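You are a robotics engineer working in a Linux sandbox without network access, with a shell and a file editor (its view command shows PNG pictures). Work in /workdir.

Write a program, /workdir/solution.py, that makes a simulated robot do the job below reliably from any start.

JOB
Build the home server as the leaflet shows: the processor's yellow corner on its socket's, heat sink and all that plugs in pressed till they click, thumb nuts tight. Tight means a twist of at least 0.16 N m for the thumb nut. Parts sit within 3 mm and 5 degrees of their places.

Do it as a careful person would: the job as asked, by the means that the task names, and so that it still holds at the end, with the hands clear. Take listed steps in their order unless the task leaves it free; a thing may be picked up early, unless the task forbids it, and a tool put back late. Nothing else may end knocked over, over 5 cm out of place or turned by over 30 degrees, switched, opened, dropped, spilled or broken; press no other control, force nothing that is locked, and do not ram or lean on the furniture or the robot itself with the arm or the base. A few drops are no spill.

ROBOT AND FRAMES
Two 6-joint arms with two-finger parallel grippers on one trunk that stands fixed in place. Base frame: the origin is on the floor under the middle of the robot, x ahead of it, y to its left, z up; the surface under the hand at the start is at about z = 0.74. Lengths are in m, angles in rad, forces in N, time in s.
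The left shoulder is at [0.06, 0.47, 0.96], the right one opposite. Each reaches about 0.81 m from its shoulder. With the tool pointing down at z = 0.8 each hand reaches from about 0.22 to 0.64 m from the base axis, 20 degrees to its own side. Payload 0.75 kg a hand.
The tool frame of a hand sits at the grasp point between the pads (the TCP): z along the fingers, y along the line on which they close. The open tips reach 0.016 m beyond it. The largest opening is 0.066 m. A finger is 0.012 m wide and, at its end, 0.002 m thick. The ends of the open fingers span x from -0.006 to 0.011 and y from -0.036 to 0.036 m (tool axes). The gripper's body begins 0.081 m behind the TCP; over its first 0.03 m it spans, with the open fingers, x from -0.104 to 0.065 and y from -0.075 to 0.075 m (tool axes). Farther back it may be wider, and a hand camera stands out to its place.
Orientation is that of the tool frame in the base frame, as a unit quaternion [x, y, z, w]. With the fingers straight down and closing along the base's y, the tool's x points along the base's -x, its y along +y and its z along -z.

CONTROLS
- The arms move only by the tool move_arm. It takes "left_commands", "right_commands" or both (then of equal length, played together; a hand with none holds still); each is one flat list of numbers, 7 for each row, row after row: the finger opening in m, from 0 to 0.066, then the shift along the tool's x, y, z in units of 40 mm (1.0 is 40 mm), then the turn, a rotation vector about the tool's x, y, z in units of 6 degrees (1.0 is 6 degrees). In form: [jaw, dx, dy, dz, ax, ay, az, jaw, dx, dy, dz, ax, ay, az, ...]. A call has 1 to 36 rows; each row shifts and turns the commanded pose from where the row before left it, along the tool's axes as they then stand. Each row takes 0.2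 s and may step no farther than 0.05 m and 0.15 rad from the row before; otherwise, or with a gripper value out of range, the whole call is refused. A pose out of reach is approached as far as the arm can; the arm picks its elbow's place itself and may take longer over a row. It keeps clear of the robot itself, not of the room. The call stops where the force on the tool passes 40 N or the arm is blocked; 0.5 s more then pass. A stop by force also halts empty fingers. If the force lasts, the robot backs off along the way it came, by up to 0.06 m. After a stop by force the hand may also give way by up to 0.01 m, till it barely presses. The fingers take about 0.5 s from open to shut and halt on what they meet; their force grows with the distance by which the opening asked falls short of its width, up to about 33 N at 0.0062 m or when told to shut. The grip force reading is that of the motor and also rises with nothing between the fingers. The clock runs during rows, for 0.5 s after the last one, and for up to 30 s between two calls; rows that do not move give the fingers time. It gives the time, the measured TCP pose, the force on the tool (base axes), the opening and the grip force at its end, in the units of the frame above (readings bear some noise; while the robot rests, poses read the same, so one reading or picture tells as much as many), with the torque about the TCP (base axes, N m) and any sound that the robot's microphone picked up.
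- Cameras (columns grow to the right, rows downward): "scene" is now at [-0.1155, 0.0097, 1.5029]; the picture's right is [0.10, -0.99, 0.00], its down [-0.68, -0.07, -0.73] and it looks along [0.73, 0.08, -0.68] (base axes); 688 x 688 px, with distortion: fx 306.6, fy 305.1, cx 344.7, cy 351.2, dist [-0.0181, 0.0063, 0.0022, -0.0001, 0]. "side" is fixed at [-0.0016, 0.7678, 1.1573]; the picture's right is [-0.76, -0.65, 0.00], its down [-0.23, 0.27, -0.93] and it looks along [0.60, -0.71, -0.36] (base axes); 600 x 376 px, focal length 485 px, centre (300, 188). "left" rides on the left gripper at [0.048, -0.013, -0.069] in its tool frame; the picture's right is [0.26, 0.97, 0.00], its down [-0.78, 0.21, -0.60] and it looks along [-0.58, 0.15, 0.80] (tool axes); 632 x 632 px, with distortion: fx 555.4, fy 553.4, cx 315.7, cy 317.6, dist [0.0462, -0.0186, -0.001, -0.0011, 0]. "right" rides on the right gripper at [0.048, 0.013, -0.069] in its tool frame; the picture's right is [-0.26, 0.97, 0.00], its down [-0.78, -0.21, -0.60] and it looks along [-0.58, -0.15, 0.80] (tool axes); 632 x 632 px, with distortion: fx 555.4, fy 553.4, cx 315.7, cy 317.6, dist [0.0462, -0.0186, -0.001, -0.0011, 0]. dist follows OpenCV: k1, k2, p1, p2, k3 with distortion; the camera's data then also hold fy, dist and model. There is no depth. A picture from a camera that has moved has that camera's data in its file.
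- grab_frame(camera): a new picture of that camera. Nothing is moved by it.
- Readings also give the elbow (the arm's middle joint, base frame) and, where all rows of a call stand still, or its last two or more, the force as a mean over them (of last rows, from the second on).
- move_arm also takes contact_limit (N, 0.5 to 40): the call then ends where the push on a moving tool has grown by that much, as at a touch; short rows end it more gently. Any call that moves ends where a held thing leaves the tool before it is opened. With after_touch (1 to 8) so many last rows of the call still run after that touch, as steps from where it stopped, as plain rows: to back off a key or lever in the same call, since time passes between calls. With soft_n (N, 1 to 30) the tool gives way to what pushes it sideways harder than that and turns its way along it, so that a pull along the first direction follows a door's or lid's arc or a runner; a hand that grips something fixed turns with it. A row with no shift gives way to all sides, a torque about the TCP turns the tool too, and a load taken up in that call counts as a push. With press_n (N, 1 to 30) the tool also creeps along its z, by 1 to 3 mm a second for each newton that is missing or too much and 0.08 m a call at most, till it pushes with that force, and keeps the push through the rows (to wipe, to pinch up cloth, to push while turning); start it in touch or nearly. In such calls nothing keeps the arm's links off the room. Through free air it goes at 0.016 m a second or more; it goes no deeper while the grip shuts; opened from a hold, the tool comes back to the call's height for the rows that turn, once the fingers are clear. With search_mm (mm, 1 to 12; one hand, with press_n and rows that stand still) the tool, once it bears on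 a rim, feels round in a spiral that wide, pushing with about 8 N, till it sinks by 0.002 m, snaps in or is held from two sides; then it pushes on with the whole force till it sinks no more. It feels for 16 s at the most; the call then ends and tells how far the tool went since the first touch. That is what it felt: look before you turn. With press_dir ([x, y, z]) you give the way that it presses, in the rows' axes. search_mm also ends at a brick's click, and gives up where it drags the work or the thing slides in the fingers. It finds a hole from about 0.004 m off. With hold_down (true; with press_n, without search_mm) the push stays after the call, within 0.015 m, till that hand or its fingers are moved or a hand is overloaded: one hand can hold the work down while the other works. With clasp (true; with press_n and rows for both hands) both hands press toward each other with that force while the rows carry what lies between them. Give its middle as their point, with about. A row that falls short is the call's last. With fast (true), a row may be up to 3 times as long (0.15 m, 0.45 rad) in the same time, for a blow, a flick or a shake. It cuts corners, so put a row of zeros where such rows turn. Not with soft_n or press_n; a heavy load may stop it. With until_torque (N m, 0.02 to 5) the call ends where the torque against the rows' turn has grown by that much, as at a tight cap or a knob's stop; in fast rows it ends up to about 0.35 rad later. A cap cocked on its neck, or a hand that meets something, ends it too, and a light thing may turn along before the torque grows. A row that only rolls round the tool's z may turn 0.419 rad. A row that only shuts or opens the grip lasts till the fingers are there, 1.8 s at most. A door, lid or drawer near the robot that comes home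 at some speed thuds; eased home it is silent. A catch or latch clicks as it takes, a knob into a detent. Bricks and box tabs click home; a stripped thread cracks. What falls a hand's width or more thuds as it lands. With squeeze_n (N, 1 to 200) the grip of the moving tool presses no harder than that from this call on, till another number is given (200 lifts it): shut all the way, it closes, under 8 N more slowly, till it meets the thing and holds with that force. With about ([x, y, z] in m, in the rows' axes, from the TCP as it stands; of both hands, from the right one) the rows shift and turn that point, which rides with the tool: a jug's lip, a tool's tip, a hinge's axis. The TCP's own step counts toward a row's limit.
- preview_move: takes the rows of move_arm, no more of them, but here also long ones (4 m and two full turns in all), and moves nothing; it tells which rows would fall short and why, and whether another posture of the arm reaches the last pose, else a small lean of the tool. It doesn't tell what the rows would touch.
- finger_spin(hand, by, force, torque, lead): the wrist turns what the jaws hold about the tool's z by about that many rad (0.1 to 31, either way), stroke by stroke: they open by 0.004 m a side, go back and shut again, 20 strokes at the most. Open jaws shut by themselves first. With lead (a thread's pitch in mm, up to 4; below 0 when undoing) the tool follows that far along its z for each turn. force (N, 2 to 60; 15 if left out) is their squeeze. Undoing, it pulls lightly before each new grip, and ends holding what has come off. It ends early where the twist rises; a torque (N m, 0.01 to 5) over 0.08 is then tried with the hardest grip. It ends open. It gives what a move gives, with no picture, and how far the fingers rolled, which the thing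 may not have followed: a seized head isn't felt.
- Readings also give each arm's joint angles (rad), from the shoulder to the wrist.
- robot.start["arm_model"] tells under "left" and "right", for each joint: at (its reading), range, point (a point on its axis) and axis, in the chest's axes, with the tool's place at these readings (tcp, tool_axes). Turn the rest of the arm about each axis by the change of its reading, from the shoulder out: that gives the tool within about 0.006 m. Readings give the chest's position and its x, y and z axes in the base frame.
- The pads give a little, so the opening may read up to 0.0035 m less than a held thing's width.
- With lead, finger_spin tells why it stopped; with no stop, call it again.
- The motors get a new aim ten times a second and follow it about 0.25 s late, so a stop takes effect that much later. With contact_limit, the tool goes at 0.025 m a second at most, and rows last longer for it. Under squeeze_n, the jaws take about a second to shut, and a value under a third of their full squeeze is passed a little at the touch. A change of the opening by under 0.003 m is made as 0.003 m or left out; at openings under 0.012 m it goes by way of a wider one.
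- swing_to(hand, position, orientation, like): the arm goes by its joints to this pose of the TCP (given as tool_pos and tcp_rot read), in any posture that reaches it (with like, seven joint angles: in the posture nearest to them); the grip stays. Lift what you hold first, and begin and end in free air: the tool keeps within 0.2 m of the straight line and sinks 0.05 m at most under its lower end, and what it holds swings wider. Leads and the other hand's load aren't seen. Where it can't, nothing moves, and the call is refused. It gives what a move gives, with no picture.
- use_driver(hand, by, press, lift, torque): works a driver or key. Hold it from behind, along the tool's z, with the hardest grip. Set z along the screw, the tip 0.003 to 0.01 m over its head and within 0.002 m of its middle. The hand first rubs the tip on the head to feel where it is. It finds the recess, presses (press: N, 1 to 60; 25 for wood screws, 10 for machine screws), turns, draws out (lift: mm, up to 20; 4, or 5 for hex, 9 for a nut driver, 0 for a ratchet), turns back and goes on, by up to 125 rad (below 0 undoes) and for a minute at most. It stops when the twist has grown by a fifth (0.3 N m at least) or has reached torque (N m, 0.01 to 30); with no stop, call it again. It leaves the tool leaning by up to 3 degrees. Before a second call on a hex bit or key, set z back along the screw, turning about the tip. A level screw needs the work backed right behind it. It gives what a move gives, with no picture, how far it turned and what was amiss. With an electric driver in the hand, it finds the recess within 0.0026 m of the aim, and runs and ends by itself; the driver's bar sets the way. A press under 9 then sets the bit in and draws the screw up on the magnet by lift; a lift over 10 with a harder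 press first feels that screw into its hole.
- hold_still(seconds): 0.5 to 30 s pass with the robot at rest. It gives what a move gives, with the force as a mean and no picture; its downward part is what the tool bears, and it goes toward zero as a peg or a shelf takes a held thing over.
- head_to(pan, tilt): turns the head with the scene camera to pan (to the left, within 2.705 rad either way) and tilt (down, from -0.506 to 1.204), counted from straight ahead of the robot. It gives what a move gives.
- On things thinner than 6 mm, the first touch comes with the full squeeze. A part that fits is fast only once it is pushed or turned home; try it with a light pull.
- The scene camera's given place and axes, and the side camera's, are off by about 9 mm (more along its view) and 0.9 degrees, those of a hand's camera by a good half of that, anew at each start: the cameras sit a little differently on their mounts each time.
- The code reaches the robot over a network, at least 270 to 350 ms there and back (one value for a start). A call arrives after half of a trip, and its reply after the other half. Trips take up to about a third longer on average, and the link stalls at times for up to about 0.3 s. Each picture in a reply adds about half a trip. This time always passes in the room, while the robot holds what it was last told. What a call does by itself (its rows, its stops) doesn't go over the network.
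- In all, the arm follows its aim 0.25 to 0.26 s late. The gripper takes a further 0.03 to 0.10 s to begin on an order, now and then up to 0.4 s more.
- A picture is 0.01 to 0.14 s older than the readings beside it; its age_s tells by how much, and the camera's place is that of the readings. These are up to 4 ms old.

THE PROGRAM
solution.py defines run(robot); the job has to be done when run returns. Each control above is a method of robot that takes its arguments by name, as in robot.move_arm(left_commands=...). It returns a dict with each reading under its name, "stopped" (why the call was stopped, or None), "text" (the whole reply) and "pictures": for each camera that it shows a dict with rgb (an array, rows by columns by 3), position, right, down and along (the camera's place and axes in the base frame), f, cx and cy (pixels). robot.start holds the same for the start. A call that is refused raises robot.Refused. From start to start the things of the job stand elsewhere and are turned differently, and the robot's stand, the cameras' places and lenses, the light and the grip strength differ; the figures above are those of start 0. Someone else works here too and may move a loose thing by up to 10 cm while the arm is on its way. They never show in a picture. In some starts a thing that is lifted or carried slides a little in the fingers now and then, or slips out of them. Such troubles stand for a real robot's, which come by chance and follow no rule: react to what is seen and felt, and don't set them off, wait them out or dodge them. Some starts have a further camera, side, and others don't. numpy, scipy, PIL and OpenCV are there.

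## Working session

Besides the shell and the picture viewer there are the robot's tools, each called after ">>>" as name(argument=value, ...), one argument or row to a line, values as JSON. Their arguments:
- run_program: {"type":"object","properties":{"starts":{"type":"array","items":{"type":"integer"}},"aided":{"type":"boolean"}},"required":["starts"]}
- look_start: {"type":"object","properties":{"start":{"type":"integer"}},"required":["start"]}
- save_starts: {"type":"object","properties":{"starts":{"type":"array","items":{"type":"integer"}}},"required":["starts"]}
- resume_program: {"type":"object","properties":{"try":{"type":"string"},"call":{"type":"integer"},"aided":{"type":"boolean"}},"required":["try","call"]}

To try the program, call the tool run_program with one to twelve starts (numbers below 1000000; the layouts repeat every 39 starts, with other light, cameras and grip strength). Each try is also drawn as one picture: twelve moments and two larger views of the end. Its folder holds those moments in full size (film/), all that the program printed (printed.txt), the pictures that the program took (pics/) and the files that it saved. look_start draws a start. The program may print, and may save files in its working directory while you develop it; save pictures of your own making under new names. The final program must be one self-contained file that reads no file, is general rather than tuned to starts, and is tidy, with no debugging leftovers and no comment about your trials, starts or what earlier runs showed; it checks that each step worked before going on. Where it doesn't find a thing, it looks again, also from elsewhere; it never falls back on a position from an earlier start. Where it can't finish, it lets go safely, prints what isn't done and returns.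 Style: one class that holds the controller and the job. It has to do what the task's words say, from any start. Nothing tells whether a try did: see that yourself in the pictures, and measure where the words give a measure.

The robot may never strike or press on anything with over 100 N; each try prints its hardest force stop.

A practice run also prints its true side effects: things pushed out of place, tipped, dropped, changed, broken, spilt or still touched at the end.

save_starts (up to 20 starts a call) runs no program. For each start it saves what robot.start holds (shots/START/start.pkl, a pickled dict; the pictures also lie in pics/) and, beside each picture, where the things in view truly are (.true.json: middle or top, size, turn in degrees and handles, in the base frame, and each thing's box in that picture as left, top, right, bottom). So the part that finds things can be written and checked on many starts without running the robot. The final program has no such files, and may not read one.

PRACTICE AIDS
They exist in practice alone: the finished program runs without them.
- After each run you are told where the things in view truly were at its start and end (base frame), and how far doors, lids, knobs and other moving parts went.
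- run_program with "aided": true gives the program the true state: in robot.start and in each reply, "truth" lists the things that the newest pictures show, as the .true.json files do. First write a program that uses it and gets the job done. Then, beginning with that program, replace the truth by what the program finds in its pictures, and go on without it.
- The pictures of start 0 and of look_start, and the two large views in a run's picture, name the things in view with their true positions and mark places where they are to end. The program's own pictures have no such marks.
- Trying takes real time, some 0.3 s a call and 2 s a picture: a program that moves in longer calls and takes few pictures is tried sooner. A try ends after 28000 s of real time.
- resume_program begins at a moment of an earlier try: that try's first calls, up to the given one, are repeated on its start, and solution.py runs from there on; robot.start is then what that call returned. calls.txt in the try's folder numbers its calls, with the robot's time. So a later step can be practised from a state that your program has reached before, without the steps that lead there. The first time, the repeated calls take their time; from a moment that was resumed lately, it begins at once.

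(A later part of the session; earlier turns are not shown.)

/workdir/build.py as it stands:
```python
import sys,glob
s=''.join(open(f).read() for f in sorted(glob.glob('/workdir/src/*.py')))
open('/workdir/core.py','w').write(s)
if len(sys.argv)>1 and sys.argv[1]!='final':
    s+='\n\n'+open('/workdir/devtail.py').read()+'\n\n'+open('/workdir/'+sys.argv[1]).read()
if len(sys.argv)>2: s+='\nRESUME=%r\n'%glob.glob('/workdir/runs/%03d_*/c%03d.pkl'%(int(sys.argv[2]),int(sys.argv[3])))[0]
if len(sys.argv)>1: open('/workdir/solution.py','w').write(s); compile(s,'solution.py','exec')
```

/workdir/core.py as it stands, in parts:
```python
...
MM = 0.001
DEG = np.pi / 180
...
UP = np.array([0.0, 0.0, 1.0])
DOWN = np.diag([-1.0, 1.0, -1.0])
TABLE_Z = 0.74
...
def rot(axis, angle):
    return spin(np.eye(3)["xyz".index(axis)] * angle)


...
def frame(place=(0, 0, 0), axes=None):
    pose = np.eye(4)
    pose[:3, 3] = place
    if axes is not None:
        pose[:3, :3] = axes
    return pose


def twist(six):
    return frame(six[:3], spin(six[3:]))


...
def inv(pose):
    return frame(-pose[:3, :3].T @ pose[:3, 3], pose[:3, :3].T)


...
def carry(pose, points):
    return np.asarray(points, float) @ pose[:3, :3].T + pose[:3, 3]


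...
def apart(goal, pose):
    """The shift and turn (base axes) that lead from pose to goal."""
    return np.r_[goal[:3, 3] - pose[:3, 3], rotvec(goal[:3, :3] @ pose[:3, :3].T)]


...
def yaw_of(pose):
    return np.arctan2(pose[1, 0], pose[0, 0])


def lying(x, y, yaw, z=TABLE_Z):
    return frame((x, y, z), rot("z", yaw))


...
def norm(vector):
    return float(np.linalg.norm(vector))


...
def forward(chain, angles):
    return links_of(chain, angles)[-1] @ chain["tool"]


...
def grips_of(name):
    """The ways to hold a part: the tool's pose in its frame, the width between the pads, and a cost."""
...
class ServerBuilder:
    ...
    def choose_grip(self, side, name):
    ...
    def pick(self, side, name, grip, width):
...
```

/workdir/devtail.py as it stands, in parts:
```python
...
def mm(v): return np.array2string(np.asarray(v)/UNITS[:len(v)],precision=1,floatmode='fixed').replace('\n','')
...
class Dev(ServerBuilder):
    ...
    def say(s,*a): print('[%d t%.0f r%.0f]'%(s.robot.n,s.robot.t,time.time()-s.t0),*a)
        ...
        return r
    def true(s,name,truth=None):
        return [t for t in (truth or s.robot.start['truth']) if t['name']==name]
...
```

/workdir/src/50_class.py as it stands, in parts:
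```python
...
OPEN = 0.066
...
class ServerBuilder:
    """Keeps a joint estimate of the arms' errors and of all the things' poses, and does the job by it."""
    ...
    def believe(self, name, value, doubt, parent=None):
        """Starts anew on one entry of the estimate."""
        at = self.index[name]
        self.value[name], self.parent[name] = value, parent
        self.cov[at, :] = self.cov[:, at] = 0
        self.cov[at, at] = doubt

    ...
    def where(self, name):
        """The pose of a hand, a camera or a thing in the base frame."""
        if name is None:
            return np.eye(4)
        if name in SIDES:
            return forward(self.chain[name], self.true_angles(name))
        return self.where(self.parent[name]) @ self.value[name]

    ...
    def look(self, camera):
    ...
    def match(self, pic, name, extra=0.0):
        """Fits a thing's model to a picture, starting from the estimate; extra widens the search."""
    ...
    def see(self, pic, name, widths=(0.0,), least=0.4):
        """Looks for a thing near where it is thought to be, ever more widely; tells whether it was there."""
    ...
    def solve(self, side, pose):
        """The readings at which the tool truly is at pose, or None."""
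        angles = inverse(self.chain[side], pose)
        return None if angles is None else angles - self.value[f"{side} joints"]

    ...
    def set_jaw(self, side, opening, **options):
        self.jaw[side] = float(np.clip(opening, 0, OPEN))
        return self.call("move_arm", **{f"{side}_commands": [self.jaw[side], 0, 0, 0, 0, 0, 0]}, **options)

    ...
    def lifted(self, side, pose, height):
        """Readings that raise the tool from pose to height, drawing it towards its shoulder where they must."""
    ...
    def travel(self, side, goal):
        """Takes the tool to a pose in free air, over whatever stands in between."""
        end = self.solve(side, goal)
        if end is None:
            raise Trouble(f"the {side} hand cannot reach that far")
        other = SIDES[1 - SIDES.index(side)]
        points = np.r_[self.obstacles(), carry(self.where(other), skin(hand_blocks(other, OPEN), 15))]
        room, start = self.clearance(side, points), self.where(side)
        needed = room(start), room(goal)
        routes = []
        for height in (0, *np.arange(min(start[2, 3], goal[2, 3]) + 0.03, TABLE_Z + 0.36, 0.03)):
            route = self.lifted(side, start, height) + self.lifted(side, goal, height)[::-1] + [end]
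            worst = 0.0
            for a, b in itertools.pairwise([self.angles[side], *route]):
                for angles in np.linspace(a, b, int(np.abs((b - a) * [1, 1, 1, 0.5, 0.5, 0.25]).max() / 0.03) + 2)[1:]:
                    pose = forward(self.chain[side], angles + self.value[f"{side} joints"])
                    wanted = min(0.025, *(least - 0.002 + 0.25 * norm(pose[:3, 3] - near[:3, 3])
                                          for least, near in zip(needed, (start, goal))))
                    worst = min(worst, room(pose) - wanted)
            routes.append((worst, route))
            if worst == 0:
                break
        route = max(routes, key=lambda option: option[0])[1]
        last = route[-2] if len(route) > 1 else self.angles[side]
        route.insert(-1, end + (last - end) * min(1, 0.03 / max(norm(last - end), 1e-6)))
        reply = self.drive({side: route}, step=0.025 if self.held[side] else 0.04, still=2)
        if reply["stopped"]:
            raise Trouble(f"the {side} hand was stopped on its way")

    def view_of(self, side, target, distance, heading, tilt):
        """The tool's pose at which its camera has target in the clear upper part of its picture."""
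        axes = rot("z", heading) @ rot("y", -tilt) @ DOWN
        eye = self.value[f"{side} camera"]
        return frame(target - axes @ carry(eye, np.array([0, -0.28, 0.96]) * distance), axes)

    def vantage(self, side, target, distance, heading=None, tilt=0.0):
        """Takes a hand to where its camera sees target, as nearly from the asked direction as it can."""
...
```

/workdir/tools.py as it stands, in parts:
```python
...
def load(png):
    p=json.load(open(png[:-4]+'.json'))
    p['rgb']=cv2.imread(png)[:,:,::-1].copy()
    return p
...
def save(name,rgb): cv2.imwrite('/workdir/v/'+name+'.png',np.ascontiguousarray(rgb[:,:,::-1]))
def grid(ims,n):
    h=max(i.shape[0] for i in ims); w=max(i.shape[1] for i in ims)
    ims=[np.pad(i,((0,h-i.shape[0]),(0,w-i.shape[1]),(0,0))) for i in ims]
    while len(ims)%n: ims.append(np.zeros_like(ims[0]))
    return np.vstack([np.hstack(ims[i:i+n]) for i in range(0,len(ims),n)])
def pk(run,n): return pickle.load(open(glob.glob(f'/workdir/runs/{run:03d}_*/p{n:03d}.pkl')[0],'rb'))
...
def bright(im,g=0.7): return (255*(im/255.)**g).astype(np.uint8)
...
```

```bash
cd /workdir && grep -v "^ *truth" runs/011_start7/printed.txt | sed -n 1,200p | cut -c1-190 | sed -n 12,110p
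```

```text
[23 t63 r30] MARK processor
[23 t63 r30] == processor merit -1.18 grip [ 3.0  0.0 16.0] [ 0.  0. -1.] [-1.  0.  0.]
[25 t68 r33]  pic 10 left  parts tray share 0.62 count 64 move [-0.9  0.7 -0.5 -0.1  0.1  0.0] sd [0.1 0.1 0.2 0.1 0.1 0.1]
[25 t68 r33]  pic 10 left  processor share 0.73 count 91 move [-0.1  0.1 -0.1  0.1  0.3  0.0] sd [0.1 0.0 0.1 0.2 0.2 0.1]
[26 t70 r33]  settle 1 [  0.5  -1.6 -17.8   0.2  -0.1  -0.5] -> [ 0.7 -0.2  0.4 -0.1  0.0  0.2]
[32 t78 r36]  settle 5 [-0.3  0.8 -0.7  0.3  0.3  0.2] -> [ 0.3 -0.1 -0.3 -0.3 -0.7 -0.0]
[34 t82 r38] picked F [ 0.8 -1.7 -7.5] gap 34.8 
[36 t88 r42]  pic 11 left  chassis share 0.76 count 314 move [-0.5  0.3  0.4  0.2  0.1  0.0] sd [0.0 0.0 0.1 0.0 0.0 0.0]
[36 t88 r42]  pic 11 left  processor share 0.72 count 61 move [-0.3 -0.1  0.7 -0.2 -0.6 -0.3] sd [0.1 0.1 0.2 0.3 0.3 0.1]
[40 t95 r45]  settle 4 [ -2.6  -0.7 -11.1   1.0   0.1   0.1] -> [ 0.7 -0.5  0.8  0.1 -0.0 -0.0]
[41 t95 r46]  pic 12 left  chassis share 0.79 count 270 move [-0.3  0.1  0.3  0.1  0.0 -0.0] sd [0.0 0.0 0.1 0.0 0.0 0.0]
[41 t95 r46]  pic 12 left  processor share 0.88 count 73 move [ 0.0  0.0 -0.2  0.4  0.2  0.0] sd [0.1 0.0 0.1 0.3 0.2 0.1]
[47 t105 r49]  settle 6 [ 0.8 -0.1 -1.7 -0.1  0.3 -0.1] -> [-0.0  0.9 -0.2  0.0  0.7  0.2]
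[47 t105 r49] lined F [-2.3  3.2  2.9] gap 34.8 [ 0.9  0.0  5.2  0.7 -0.2 -0.2]
[48 t106 r50] down 0.001 F [-9.6 10.5  2.5] gap 34.8 [-0.1 -0.3  1.5  0.3  0.2 -0.0]
[49 t108 r50] down -0.001 F [-11.7  10.8   6.5] gap 34.8 [-0.0 -0.2  1.5  0.3  0.2 -0.0]
[51 t111 r52] left F [ 0.  -0.4 -6.6] gap 43.7 [0.0 0.0 0.0 0.0 0.0 0.0]
[52 t111 r53]  pic 13 left  chassis share 0.74 count 458 move [-0.1  0.2  0.5 -0.0 -0.0  0.0] sd [0.0 0.0 0.1 0.0 0.0 0.0]
[52 t111 r53]  pic 13 left  processor share 0.86 count 98 move [ 0.3 -0.3  0.4  0.1  0.1 -0.0] sd [0.1 0.0 0.2 0.5 0.3 0.1]
[52 t111 r53] seen F [ 0.  -0.4 -6.6] gap 43.7 [ 0.3 -0.3  0.4  0.1  0.1 -0.0]
[53 t111 r54]  pic 14 right chassis share 0.73 count 647 move [ 0.4  0.3 -0.1  0.1  0.0  0.1] sd [0.1 0.1 0.1 0.1 0.0 0.0]
[53 t111 r54]  pic 14 right processor share 0.93 count 121 move [-0.0  0.2 -0.2  0.1 -0.1 -0.0] sd [0.2 0.1 0.3 0.4 0.3 0.1]
[53 t111 r54] seen F [ 0.  -0.4 -6.6] gap 43.7 [ 0.3 -0.2  0.3  0.1  0.0 -0.0]
[53 t111 r54] MARK heat sink
[53 t111 r54] == heat sink merit 0.87 grip [ 3.0  0.0 28.0] [ 0.  0. -1.] [-1.  0.  0.]
[55 t118 r57]  pic 15 left  parts tray share 0.65 count 312 move [ 0.0 -0.1  0.4  0.0 -0.1  0.1] sd [0.1 0.0 0.1 0.0 0.0 0.0]
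[55 t118 r58]  pic 15 left  heat sink share 0.67 count 83 move [-0.0  0.3 -1.6  0.0  0.7 -0.0] sd [0.1 0.1 0.1 0.2 0.1 0.1]
[57 t122 r59]  settle 2 [ -0.4   3.9 -19.4   1.3   1.1  -0.3] -> [ 1.1 -0.6  0.0  0.2 -0.2  0.2]
[59 t125 r60]  settle 1 [-1.4  0.3 -1.8  0.0  0.2 -0.2] -> [-0.8  0.2  0.2  0.0  0.1 -0.2]
[61 t128 r62] picked F [ -1.3  -1.7 -11.2] gap 49.7 
[63 t137 r67]  pic 16 left  chassis share 0.78 count 358 move [-0.2  0.0  0.3 -0.0  0.0 -0.0] sd [0.1 0.0 0.1 0.0 0.0 0.0]
[63 t137 r67]  pic 16 left  heat sink share 0.77 count 123 move [-0.4  0.1  1.3 -0.0 -0.4 -0.0] sd [0.0 0.0 0.0 0.1 0.1 0.1]
[65 t141 r69]  settle 2 [-2.3 -2.3 -3.6 -0.0  0.1 -0.3] -> [ 0.2 -0.4  0.3  0.0  0.0 -0.0]
[66 t141 r70]  pic 17 left  chassis share 0.82 count 392 move [-0.2 -0.1  0.1 -0.0  0.1 -0.1] sd [0.1 0.0 0.1 0.0 0.0 0.0]
[66 t141 r70]  pic 17 left  heat sink share 0.76 count 122 move [-0.0  0.0  0.1  0.1 -0.0 -0.0] sd [0.0 0.0 0.0 0.1 0.1 0.0]
[72 t150 r74]  settle 6 [-0.1 -0.3 -2.7  0.1  0.1 -0.1] -> [ 0.3  0.1  1.6  0.1  0.5 -0.0]
[72 t150 r74] lined F [  9.7 -10.7  -7.7] gap 49.7 [ 0.1 -0.1 11.4  0.5 -0.2  0.0]
[73 t152 r75] down 0.006 F [-9.9 10.7  0.5] gap 49.7 [ 0.3 -0.2  8.5  0.1 -0.3  0.1]
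[74 t153 r76] down 0.002 F [-8.8  9.7  1. ] gap 49.7 [ 0.3  0.1  5.4 -0.0 -0.1  0.2]
[75 t155 r77]  bear [ -0.  -0. -10.] F [-0.8  1.1  1. ] M [0.05, 0.08, -0.01] [-0.6  0.0  3.4 -0.1  0.1  0.2]
[76 t156 r77]  bear [ -0.  -0. -18.] F [ 4.3 -4.2  9. ] M [0.16, 0.1, -0.06] [-0.6 -0.4  1.1 -0.1  0.1  0.1]
[77 t158 r78]  bear [ -0.  -0. -25.] F [ 2.  -2.  15.5] M [0.31, -0.02, 0.0] [-0.5 -0.4  0.9 -0.1  0.1  0.1]
[78 t159 r79]  bear [ -0.  -0. -31.] F [-0.9  1.8 21.5] M [0.02, -0.03, -0.06] [-0.5 -0.4  0.8 -0.2  0.0  0.2]
   !call 79 move_arm None {'heard': 'snap'}
[79 t161 r79]  bear [ -0.  -0. -36.] F [ 1.1 -0.3 25.2] M [0.3, 0.09, -0.01] [-0.1  0.1 -0.1  0.0 -0.1  0.1]
[80 t163 r80]  bear [-0. -0. -2.] F [-9.8  9.8 -3.6] M [-0.22, -0.68, 0.04] [-0.2 -0.2  0.3 -0.1  0.1  0.1]
[82 t166 r82] left F [-2.1  0.5 -6.4] gap 57.5 [0.0 0.0 0.0 0.0 0.0 0.0]
[83 t166 r83]  pic 18 left  chassis share 0.77 count 571 move [ 0.1 -0.1  0.4  0.0  0.0 -0.0] sd [0.0 0.0 0.1 0.0 0.0 0.0]
[83 t166 r83]  pic 18 left  heat sink share 0.64 count 91 move [-0.0 -0.3 -0.0 -0.5  0.3  0.2] sd [0.1 0.2 0.1 0.3 0.1 0.1]
[83 t166 r83] seen F [-2.1  0.5 -6.4] gap 57.5 [-0.0 -0.3 -0.0 -0.5  0.3  0.2]
[84 t166 r84]  pic 19 right chassis share 0.75 count 635 move [ 0.2 -0.3 -0.0 -0.1  0.0 -0.0] sd [0.1 0.1 0.1 0.1 0.0 0.0]
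[84 t166 r84]  pic 19 right heat sink share 0.54 count 130 move [ 0.1  0.3 -0.2  0.3  0.0 -0.0] sd [0.2 0.1 0.3 0.2 0.1 0.1]
[84 t166 r84] seen F [-2.1  0.5 -6.4] gap 57.5 [ 0.1 -0.2 -0.2 -0.2  0.3  0.2]
[84 t166 r84] MARK first memory module
[84 t166 r85] == first memory module merit 1.58 grip [ 0.0  3.0 34.0] [ 0.  0. -1.] [-0. -1.  0.]
[86 t174 r88]  pic 20 left  parts tray share 0.44 count 98 move [ 0.6 -0.7  0.7 -0.0 -0.1 -0.0] sd [0.0 0.1 0.1 0.1 0.0 0.0]
[86 t174 r88]  pic 20 left  first memory module share 0.37 count 54 move [ 0.1  0.2 -0.3 -0.1  0.3  0.5] sd [0.1 0.1 0.2 0.2 0.1 0.1]
[88 t178 r89]  settle 2 [ -2.1   1.2 -20.2   0.8   0.8  -0.4] -> [ 0.4 -0.7  1.7  0.3  0.0 -0.0]
[95 t188 r92]  settle 6 [-0.5  2.7 -0.0  0.2  0.1  0.5] -> [ 0.5  1.0 -0.3  0.0  0.3  0.2]
[97 t192 r94] picked F [-0.7 -0.8 -7.1] gap 3.8 
[100 t202 r101]  pic 21 left  chassis share 0.61 count 115 move [ 0.5 -0.6 -0.0 -0.0 -0.1 -0.1] sd [0.0 0.1 0.1 0.1 0.1 0.0]
[100 t202 r101]  pic 21 left  first memory module share 0.54 count 53 move [-0.6 -1.4  1.4 -1.6  1.4 -0.0] sd [0.1 0.2 0.4 0.3 0.1 0.2]
[104 t209 r105]  settle 4 [-1.6 -0.8 -6.4 -1.1 -1.6 -0.1] -> [-0.5  0.1  0.3 -0.4  0.1 -0.2]
[105 t209 r106]  pic 22 left  chassis share 0.62 count 107 move [-0.2 -0.5 -0.0  0.0  0.0  0.0] sd [0.0 0.1 0.1 0.1 0.1 0.0]
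[105 t209 r106]  pic 22 left  first memory module share 0.49 count 49 move [-0.1 -0.4 -0.2 -0.7  0.1  0.1] sd [0.1 0.2 0.4 0.4 0.1 0.1]
[111 t218 r111]  settle 6 [-0.3  0.7 -2.6 -0.3 -0.6 -0.2] -> [ 0.1 -0.2 -0.4  0.1 -0.1  0.4]
[111 t218 r111] lined F [ 8.4 -9.4 -4.2] gap 3.8 [-0.2 -0.1 17.4 -0.1 -0.1 -0.4]
[112 t220 r112] down 0.010 F [ 1.7 -0.7  3.5] gap 3.8 [ 1.7  1.4 14.9  0.3 -0.6  0.2]
[113 t222 r113] down 0.002 F [ 3.4 -3.6 12.4] gap 3.8 [ 1.2  1.9 11.8  0.5 -0.6  0.2]
[114 t223 r114]  bear [ -0.  -0. -10.] F [-1.6  1.9  2.9] M [-0.1, -0.09, 0.04] [-2.0 -0.4  9.5 -0.2  0.2  0.4]
[115 t225 r115]  bear [ -0.  -0. -18.] F [ 1.9 -1.9  7.2] M [0.02, 0.12, 0.21] [-1.6 -0.5  5.8 -0.2  0.0  0.4]
[116 t227 r116]  bear [ -0.  -0. -25.] F [ 4.1 -5.  15.4] M [0.06, 0.14, 0.12] [-1.5 -0.3  2.1  0.0  0.0  0.2]
[117 t228 r117]  bear [ -0.  -0. -31.] F [-1.3  2.  24.1] M [0.11, 0.31, -0.04] [-1.3 -0.4  1.3  0.0 -0.0  0.2]
   !call 118 move_arm None {'heard': 'snap'}
[118 t230 r117]  bear [ -0.  -0. -36.] F [ 3.  -2.7 27.1] M [0.04, 0.37, 0.0] [-1.3  0.3 -0.4  0.1 -0.1  0.3]
[119 t232 r118]  bear [-0. -0. -2.] F [ 2.5 -2.4 -0.5] M [0.08, 0.14, -0.06] [-1.3  0.2  0.0  0.1 -0.1  0.3]
[121 t235 r120] left F [-0.6  0.6 -5.6] gap 12.7 [0.0 0.0 0.0 0.0 0.0 0.0]
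[122 t235 r121]  pic 23 left  chassis share 0.70 count 212 move [-0.1  0.2 -0.1 -0.0 -0.0 -0.1] sd [0.0 0.1 0.1 0.0 0.1 0.0]
[122 t235 r121]  pic 23 left  first memory module share 0.64 count 65 move [ 0.2 -0.4  2.1 -0.7 -0.6  0.2] sd [0.1 0.6 1.0 0.8 0.1 0.2]
[122 t235 r121] seen F [-0.6  0.6 -5.6] gap 12.7 [ 0.2 -0.4  2.0 -0.7 -0.6  0.2]
[123 t235 r122]  pic 24 right chassis share 0.72 count 429 move [ 0.2 -0.4  0.0 -0.1  0.0 -0.0] sd [0.1 0.1 0.1 0.1 0.0 0.0]
[123 t235 r122]  pic 24 right first memory module share 0.78 count 161 move [-0.3  0.2 -1.7  0.4  0.0  0.1] sd [0.3 0.2 0.4 0.3 0.1 0.1]
[123 t235 r122] seen F [-0.6  0.6 -5.6] gap 12.7 [-0.0 -0.0  0.6 -0.3 -0.6  0.2]
[123 t235 r122] MARK second memory module
[123 t235 r123] == second memory module merit 0.96 grip [ 0.0  3.0 34.0] [ 0.  0. -1.] [-0. -1.  0.]
[125 t243 r126]  pic 25 left  parts tray share 0.37 count 99 move [ 0.3 -0.1  0.1  0.0 -0.1  0.0] sd [0.0 0.1 0.1 0.0 0.0 0.0]
[125 t243 r127]  pic 25 left  second memory module share 0.34 count 54 move [ 0.2  0.2 -0.5 -0.1  0.4  0.5] sd [0.1 0.2 0.2 0.2 0.1 0.1]
[126 t245 r127]  settle 1 [ -0.4   3.5 -17.3   1.2   0.7  -0.1] -> [ 1.3  0.3  0.1  0.2 -0.3 -0.0]
[131 t253 r130]  settle 4 [-0.8 -0.6  1.8 -0.1 -0.0 -0.0] -> [-0.5  0.3 -1.0  0.2  0.1 -0.1]
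[133 t256 r132] picked F [-1.6 -0.6 -6.8] gap 3.8 
[135 t264 r143]  pic 26 left  chassis share 0.09 count 19 move [-0.3  0.1  0.2 -0.0  0.0 -0.0] sd [0.1 0.1 0.2 0.1 0.1 0.1]
[135 t264 r143]  pic 26 left  second memory module share 0.25 count 28 move [ 0.1  4.2  1.6  1.8 -0.6  3.8] sd [0.1 0.3 0.8 0.5 0.2 0.2]
[136 t267 r144]  settle 1 [ 1.1 -0.9 -2.0 -0.6 -0.2  0.4] -> [ 0.6 -0.7  0.2 -0.4  0.0  0.1]
[137 t267 r145]  pic 27 left  chassis share 0.09 count 18 move [-0.7  0.1 -0.9 -0.1  0.1  0.0] sd [0.1 0.1 0.2 0.1 0.1 0.1]
[137 t267 r145]  pic 27 left  second memory module share 0.22 count 25 move [-0.1  3.9  0.7  1.2 -0.5  3.8] sd [0.1 0.3 0.8 0.4 0.2 0.2]
[138 t269 r146]  settle 1 [ 0.9 -0.4 -2.5 -0.3 -0.0  0.1] -> [-0.1 -0.2  0.1 -0.2  0.1 -0.1]
[138 t269 r146] lined F [ 0.2 -0.6  3.6] gap 3.8 [-0.3  0.3 16.9  0.2  0.2  0.1]
[139 t271 r147] down 0.010 F [ 2.1 -3.   4. ] gap 3.8 [-0.2  0.5 10.2  0.2  0.1  0.1]
[140 t272 r148] down 0.002 F [ 1.3 -2.1 11.5] gap 3.8 [-0.0  0.6  8.3  0.2  0.0  0.1]
```

View /workdir/runs/011_start7/film.png

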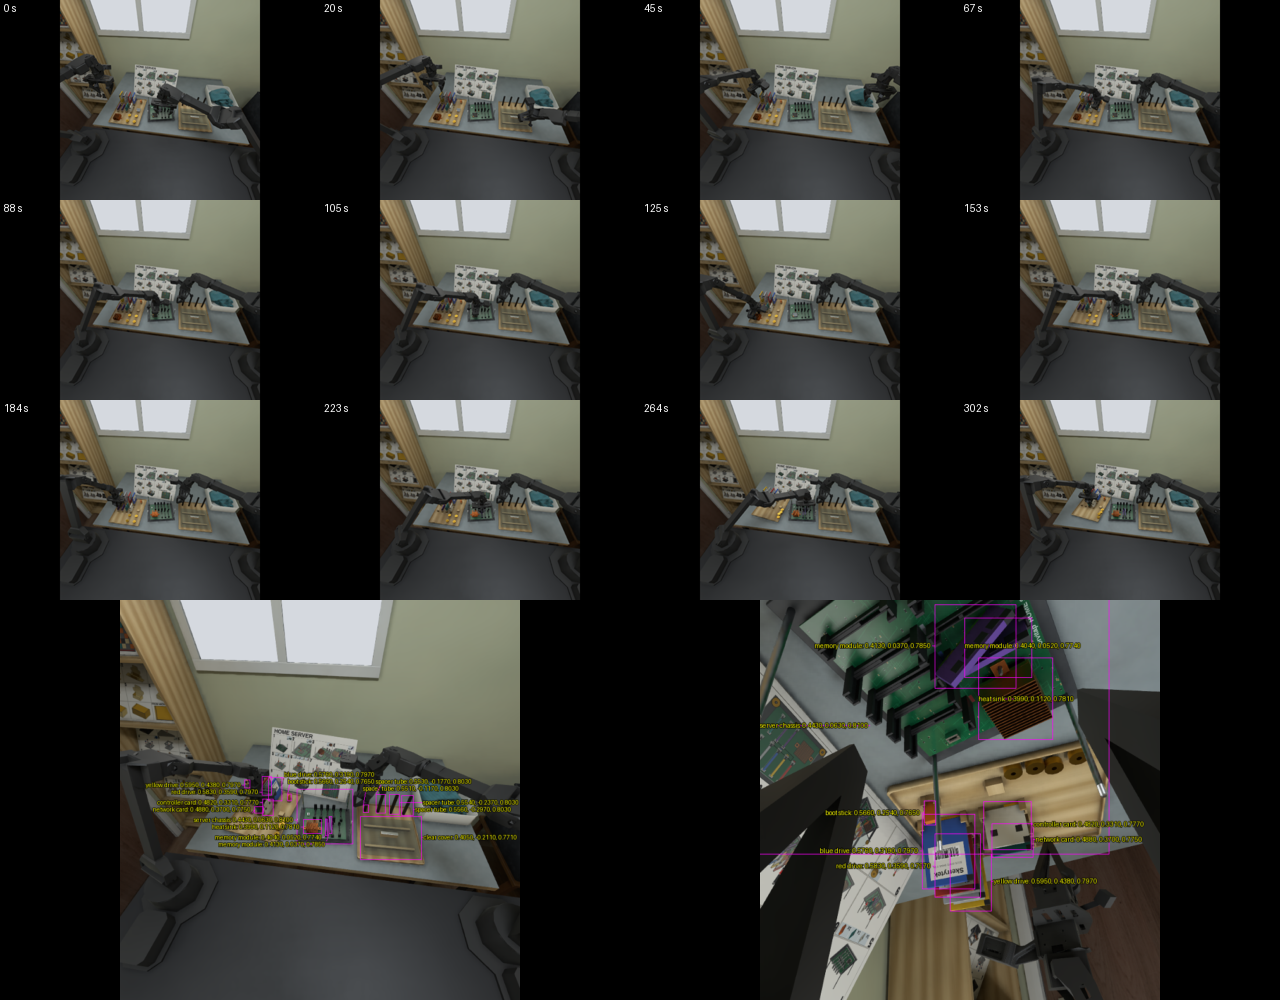

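```bash
cd /workdir && cat > lg.py <<'EOF'
import sys,pickle,glob
from core import *
np.set_printoptions(suppress=True,precision=1,linewidth=200)
run,a0,a1=map(int,sys.argv[1:4]); side=sys.argv[4] if len(sys.argv)>4 else 'left'
log=pickle.load(open(glob.glob('runs/%03d_*/log.pkl'%run)[0],'rb'))
off=int(sys.argv[5]) if len(sys.argv)>5 else 0
for i in range(a0,a1+1):
    k,a,r=log[i-1-off]
    if k=='grab_frame': print(i,k,a); continue
    rows=np.reshape(a.get(side+'_commands',[]),(-1,7))
    print(i,k,len(rows),'t',r['t'],np.array(r[side+'_tool_pos'])*1000,'F',r[side+'_force'],'gap',r[side+'_finger_gap'],r['stopped'])
    if len(sys.argv)>6:
        T=frame(pr[side+'_tool_pos'],Rotation.from_quat(pr[side+'_tcp_rot']).as_matrix()) if 'pr' in dir() else np.eye(4)
        for row in rows: T=T@twist(row[1:]*([0.04]*3+[6*DEG]*3)); print('      ',T[:3,3]*1000,'%.0f'%(yaw_of(T)/DEG))
    pr=r
EOF
python3 lg.py 11 131 135 left 0 v | cut -c1-150; ls runs/011_start7/film
```

```text
131 move_arm 3 t 252.6 [434.3 416.7 779.6] F [1.0, 0.0, 2.4] gap 0.0159 None
       [6.3 1.  9.5] -0
       [6.3 1.  9.5] -0
       [6.3 1.  9.5] -0
132 move_arm 1 t 253.9 [433.6 416.8 779.5] F [-3.0, 0.1, 5.3] gap 0.0038 None
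       [434.3 416.7 779.6] -180
133 move_arm 8 t 256.3 [432.4 416.3 807. ] F [-1.6, -0.6, -6.8] gap 0.0038 None
       [436.5 416.4 786.3] -180
       [439.3 416.  793.1] -180
       [441.9 415.6 800. ] -180
       [441.8 415.6 804.7] -180
       [441.7 415.6 809.4] -180
       [441.7 415.6 814.1] -180
       [441.5 415.6 818.8] -180
       [441.5 415.6 818.8] -180
134 move_arm 29 t 264.1 [411.7  34.  813.5] F [2.4, -3.5, 3.4] gap 0.0038 None
       [432.4 416.3 807. ] -180
       [432.8 416.2 822. ] -180
       [432.7 416.1 837.1] -180
       [433.1 416.  852.1] -180
       [433.  416.  867.2] -180
       [443.2 397.9 868.2] -179
       [452.3 379.  868.9] -178
       [460.2 359.2 869.5] -178
       [466.8 338.7 869.8] -177
       [472.1 317.7 870. ] -176
       [476.  296.  869.9] -176
       [478.5 274.  869.7] -175
       [479.5 251.6 869.3] -174
       [479.  229.  868.7] -174
       [477.1 206.2 868. ] -173
       [473.6 183.5 867.1] -172
       [468.7 160.8 866. ] -171
       [462.2 138.2 864.8] -171
       [454.3 116.  863.5] -170
       [444.8  94.2 862. ] -169
       [434.   72.8 860.4] -169
       [421.7  52.1 858.7] -168
       [408.   32.  856.9] -167
       [406.7  33.  840.1] -167
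       [405.   34.5 823.4] -167
       [404.7  34.5 814.9] -167
       [404.2  34.7 804.3] -167
       [404.2  34.7 804.3] -167
       [404.2  34.7 804.3] -167
135 grab_frame {'camera': 'left'}
00_0s.png
01_20s.png
02_45s.png
03_67s.png
04_88s.png
05_105s.png
06_125s.png
07_153s.png
08_184s.png
09_223s.png
10_264s.png
11_302s.png
```

```bash
cd /workdir && python3 -c "
from tools import *
ims=[cv2.imread('runs/011_start7/film/'+n)[:,:,::-1] for n in ('09_223s.png','10_264s.png','11_302s.png')]
print(ims[0].shape)
h=ims[0].shape[0]
ims=[cv2.resize(bright(i[int(h*.3):int(h*.7),int(h*.1):int(h*.7)]),(630,420),interpolation=cv2.INTER_CUBIC) for i in ims]
ims+=[cv2.imread('runs/011_start7/o%03d.jpg'%n)[:,:,::-1] for n in (25,26,30)]
save('a',grid(ims,3))"; python3 - <<'EOF'
import pickle
for n in (24,25,26,27,29,30):
    p,s,T=pickle.load(open('/workdir/runs/011_start7/p%03d.pkl'%n,'rb'))
    print(n,[(t['name'][:8],t['centre'],t['yaw']) for t in T if t['name'] in('network card','server chassis','controller card')])
EOF
```

```text
(400, 640, 3)
24 [('server c', [0.443, 0.079, 0.81], -78.0), ('network ', [0.43, 0.378, 0.775], -91.0), ('controll', [0.429, 0.338, 0.777], -91.0)]
25 [('server c', [0.443, 0.079, 0.81], -78.0), ('network ', [0.43, 0.378, 0.775], -91.0), ('controll', [0.429, 0.338, 0.777], -91.0)]
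26 [('server c', [0.443, 0.063, 0.81], -85.0), ('network ', [0.488, 0.37, 0.775], -99.0), ('controll', [0.482, 0.331, 0.777], -99.0)]
27 [('server c', [0.443, 0.063, 0.81], -85.0), ('network ', [0.488, 0.37, 0.775], -99.0), ('controll', [0.482, 0.331, 0.777], -99.0)]
29 [('server c', [0.443, 0.063, 0.81], -85.0), ('network ', [0.488, 0.37, 0.775], -99.0), ('controll', [0.482, 0.331, 0.777], -99.0)]
30 [('server c', [0.443, 0.063, 0.81], -85.0), ('network ', [0.488, 0.37, 0.775], -99.0), ('controll', [0.482, 0.331, 0.777], -99.0)]
```

View /workdir/v/a.png

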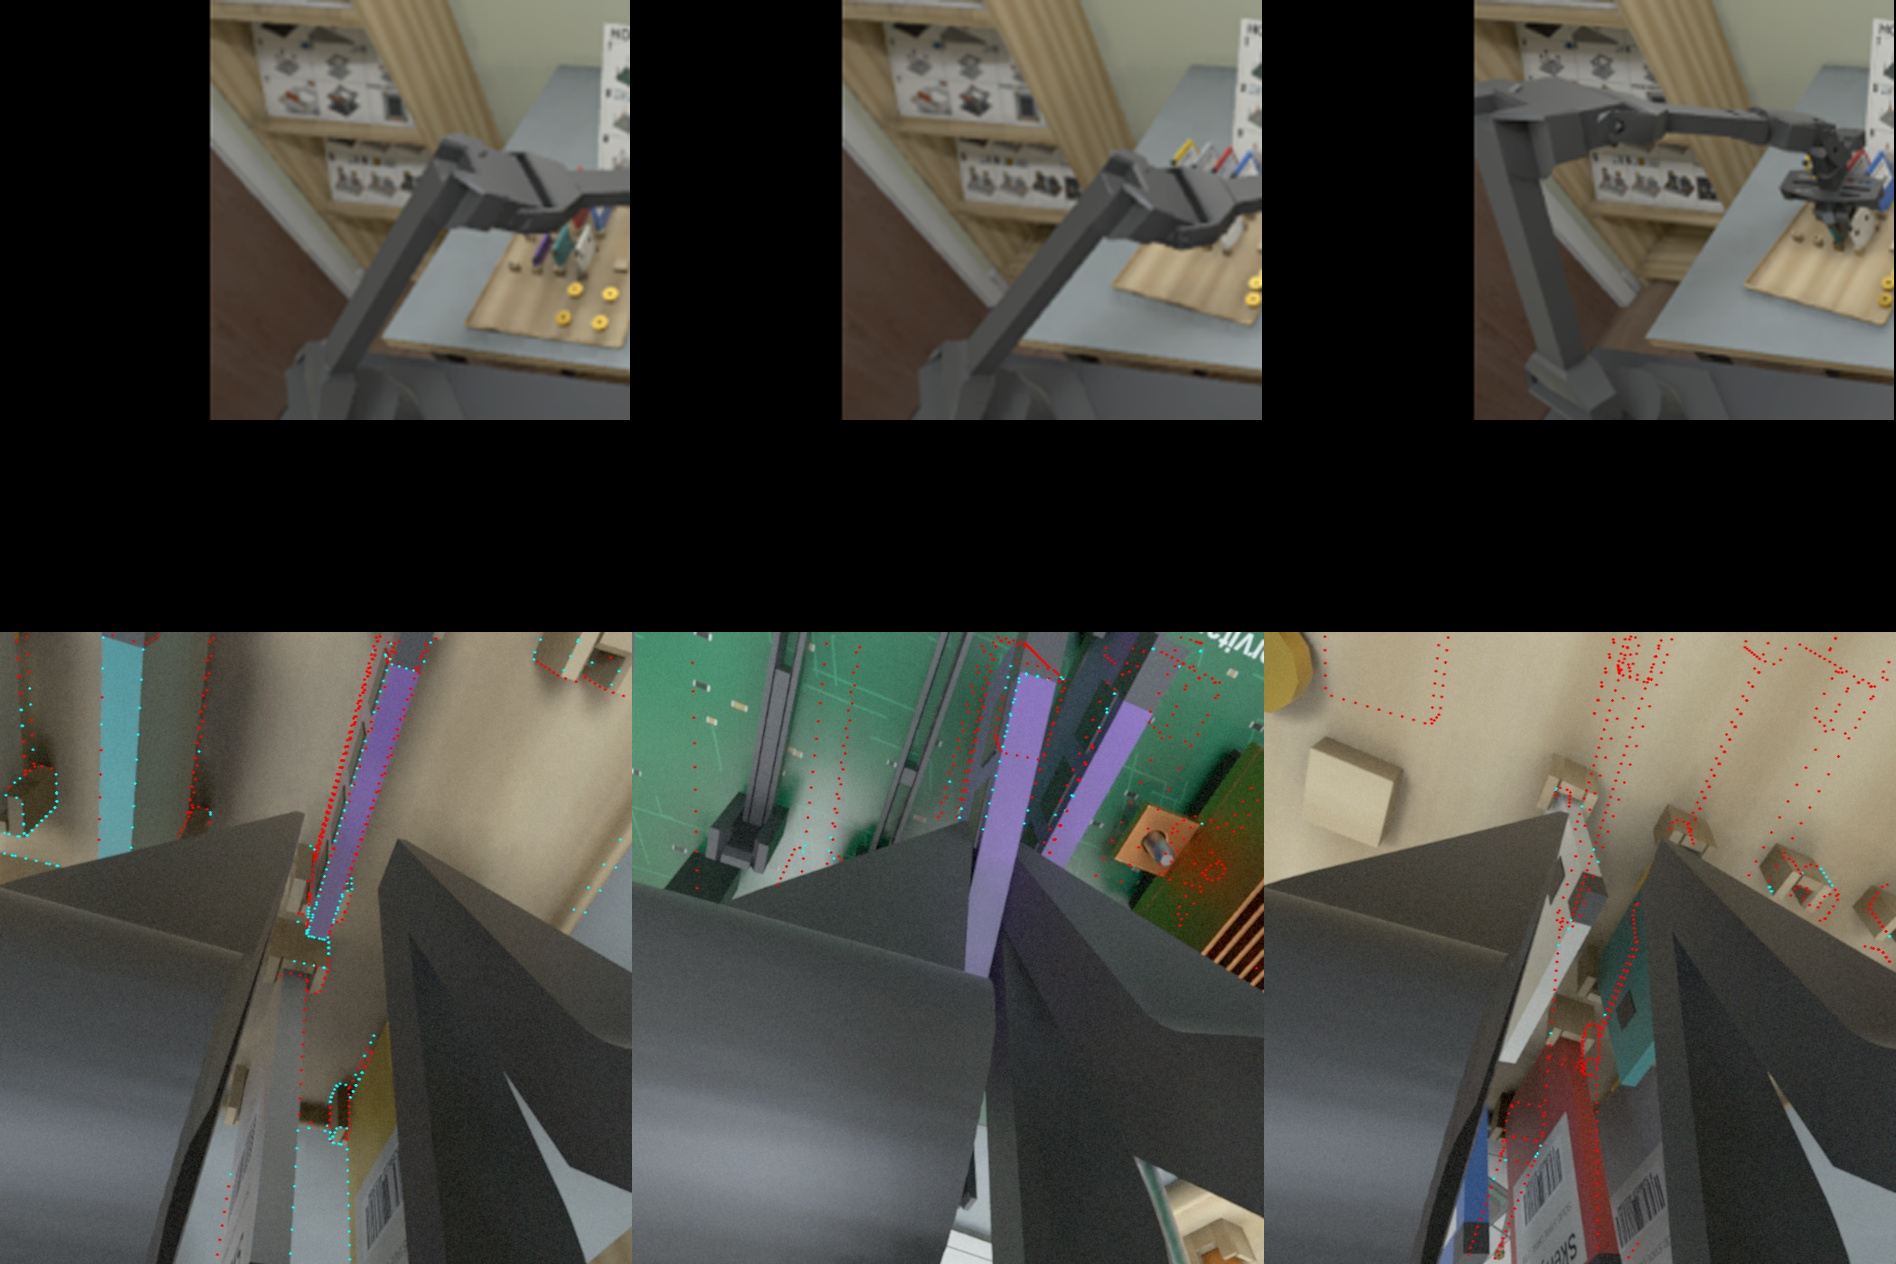

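```bash
cd /workdir && python3 -c "
from tools import *
ims=[cv2.imread('runs/011_start7/o%03d.jpg'%n)[:,:,::-1] for n in (21,22)]
a=[cv2.resize(i[0:330,240:560],None,fx=2,fy=2,interpolation=cv2.INTER_CUBIC) for i in ims]
p=pk(11,22)[0]; a.append(cv2.resize(bright(p['rgb'][0:330,240:560],0.5),None,fx=2,fy=2,interpolation=cv2.INTER_CUBIC))
save('a',grid(a,3))"
```

```text
(no output)
```

View /workdir/v/a.png

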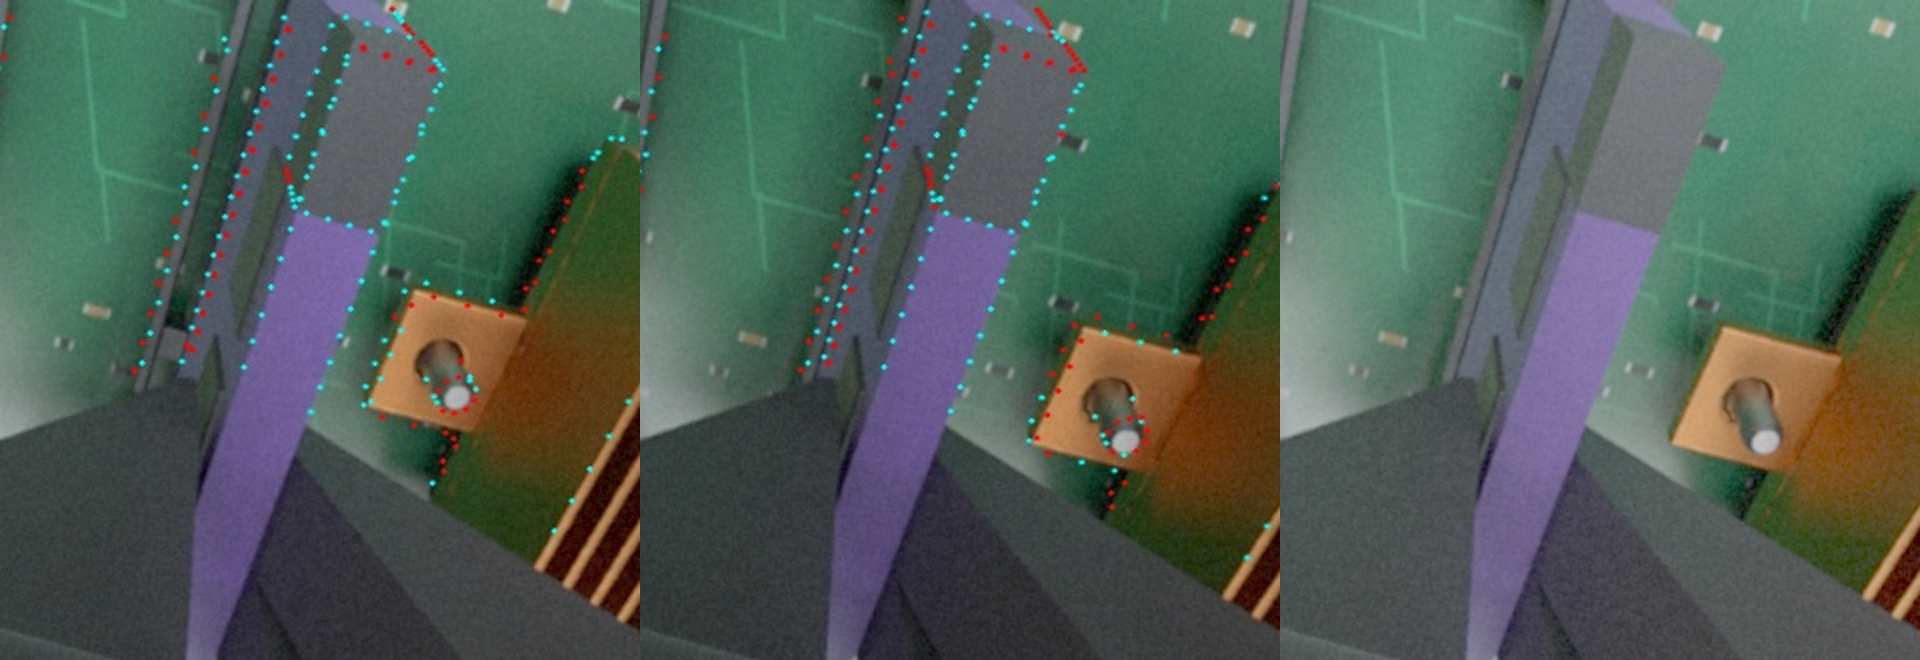

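```bash
cd /workdir && python3 - <<'EOF'
s=open('src/50_class.py').read()
old=s[s.index("        routes = []\n"):s.index("        last = route[-2]")]
new='''        routes = []
        for height in (0, *np.arange(min(start[2, 3], goal[2, 3]) + 0.03, TABLE_Z + 0.4, 0.03)):
            up, down = self.lifted(side, start, height), self.lifted(side, goal, height)[::-1]
            route = up + up[-1:] + down[:1] + down + [end]
            worst = 0.0
            for a, b in itertools.pairwise([self.angles[side], *route]):
                for angles in np.linspace(a, b, int(np.abs((b - a) * [1, 1, 1, 0.5, 0.5, 0.25]).max() / 0.025) + 2)[1:]:
                    pose = forward(self.chain[side], angles + self.value[f"{side} joints"])
                    wanted = min(0.028, *(least - 0.003 + 0.4 * norm(apart(pose, near) * [1, 1, 0, 0.1, 0.1, 0.1])
                                          for least, near in zip(needed, (start, goal))))
                    worst = max(worst, (wanted - room(pose)) / max(wanted, 0.01))
            routes.append((worst + 0.002 * len(routes), route))
            if worst < 0.1:
                break
        self.risk, route = min(routes, key=lambda option: option[0])
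'''
s=s.replace(old,new)
open('src/50_class.py','w').write(s)
s=open('devtail.py').read()
s=s.replace("    def true(s,","""    def travel(s,side,goal):
        t=time.time(); r=super().travel(side,goal)
        if s.risk>0.15: s.say(' TRAVEL risk %.2f'%s.risk)
        return r
    def true(s,""")
open('devtail.py','w').write(s)
EOF
cat > e4.py <<'EOF'
def experiment(d):
    side='left'
    park=frame((0.36,0.36,1.05),DOWN)
    d.travel('left',park)
    ch=d.where('chassis')
    for pt,dist,h,t in (((35,-40,25),0.15,60,0),((39,41,35),0.15,90,0),((-76,41,20),0.2,60,20),((39,41,35),0.16,0,10)):
        if d.vantage('right',carry(ch,np.array(pt)*MM),dist,h*DEG,t*DEG): d.see(d.look('right'),'chassis')
    d.travel('right',frame((0.36,-0.3,1.05),DOWN))
    for name in ('first memory module','network card','boot stick','red drive'):
        m,grip,w=d.choose_grip(side,name); d.say('==',name,'merit %.2f'%m,'grip',mm(grip[:3,3]),grip[:3,2],grip[:3,0])
        home=d.where(name)
        d.pick(side,name,grip,w); d.st(side,'picked')
        for yaw in (-90,-160):
            pose=lying(0.33,0.12,yaw*DEG,0.95)
            d.travel(side,pose@inv(d.value[name])); d.see(d.look(side),name)
            d.travel('right',d.view_of('right',d.where(name)[:3,3]+UP*0.01,0.15,75*DEG,115*DEG))
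            d.match(d.look('right'),name)
        d.travel('right',frame((0.3,-0.2,1.05),DOWN))
        d.travel(side,lying(0.3,0.6,-np.pi/2,0.80)@inv(d.value[name])); d.set_jaw(side,OPEN); d.held[side]=None; d.believe(name,lying(0,2,0),0*np.eye(6))
EOF
python3 build.py e4.py 11 84 && python3 - <<'EOF'
from core import *
import pickle
st,n,start=pickle.load(open('/workdir/runs/011_start7/c084.pkl','rb'))
d=ServerBuilder.__new__(ServerBuilder); d.__dict__.update(st); d.cache={}
for h in (60,75,90):
  for t in (80,100,115):
    print(h,t,d.solve('right',d.view_of('right',np.array([0.33,0.12,0.96]),0.15,h*DEG,t*DEG)))
EOF
```

```text
60 80 None
60 100 None
60 115 None
75 80 None
75 100 None
75 115 None
90 80 None
90 100 None
90 115 None
```

```bash
cd /workdir && python3 - <<'EOF'
from core import *
import pickle
np.set_printoptions(suppress=True,precision=2,linewidth=200)
st,n,start=pickle.load(open('/workdir/runs/011_start7/c084.pkl','rb'))
d=ServerBuilder.__new__(ServerBuilder); d.__dict__.update(st); d.cache={}
for h in (60,75,90):
  for t in (30,40,50,60):
    print(h,t,d.solve('right',d.view_of('right',np.array([0.33,0.1,0.93]),0.15,h*DEG,t*DEG)))
g=grips_of('first memory module')[2][0]; print(g)
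for yaw in (-90,90,-160,20):
  for roll in (0,30,50):
    print(yaw,roll,d.solve('left',frame((0.33,0.1,0.93),rot('x',-roll*DEG)@rot('z',yaw*DEG))@g))
EOF
```

```text
60 30 [ 1.15  0.53  1.16 -0.07  0.94  0.09]
60 40 [ 1.16  0.41  1.43 -0.14  0.61  0.15]
60 50 None
60 60 None
75 30 [ 1.08  0.53  1.15  0.13  0.96 -0.32]
75 40 [ 1.06  0.42  1.42  0.26  0.64 -0.45]
75 50 [ 1.05  0.36  1.63  0.6   0.36 -0.79]
75 60 None
90 30 [ 1.02  0.58  1.06  0.3   1.07 -0.69]
90 40 [ 0.98  0.48  1.33  0.52  0.81 -0.9 ]
90 50 [ 0.94  0.43  1.53  0.88  0.63 -1.27]
90 60 [ 0.9   0.42  1.68  1.4   0.58 -1.79]
[[-0.   -1.    0.    0.  ]
 [-1.    0.    0.    0.  ]
 [ 0.    0.   -1.    0.03]
 [ 0.    0.    0.    1.  ]]
-90 0 [ 0.94  0.38  1.38 -0.    1.37  0.95]
-90 30 [0.75 0.13 1.85 0.5  0.84 0.49]
-90 50 [ 0.62  0.1   2.09  1.16  0.73 -0.19]
90 0 [ 0.95  0.36  1.4  -0.    1.36 -2.18]
90 30 [ 0.77  0.11  1.87  0.5   0.83 -2.64]
90 50 [0.63 0.08 2.11 1.17 0.72 2.95]
-160 0 [ 0.95  0.38  1.37 -0.    1.37 -0.26]
-160 30 [ 0.76  0.13  1.84  0.5   0.84 -0.72]
-160 50 [ 0.62  0.09  2.09  1.15  0.73 -1.4 ]
20 0 [ 0.95  0.36  1.4  -0.    1.36  2.88]
20 30 [0.76 0.12 1.87 0.51 0.83 2.41]
20 50 [0.62 0.09 2.11 1.17 0.72 1.72]
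```

```bash
cd /workdir && python3 - <<'EOF'
s=open('e4.py').read()
s=s.replace("pose=lying(0.33,0.12,yaw*DEG,0.95)","pose=frame((0.33,0.1,0.93),rot('x',-35*DEG)@rot('z',yaw*DEG))")
s=s.replace("d.where(name)[:3,3]+UP*0.01,0.15,75*DEG,115*DEG","d.where(name)[:3,3]+UP*0.01,0.16,90*DEG,48*DEG")
s=s.replace("for yaw in (-90,-160)","for yaw in (-90,-170)")
open('e4.py','w').write(s)
EOF
python3 build.py e4.py 11 84
```

```text
(no output)
```

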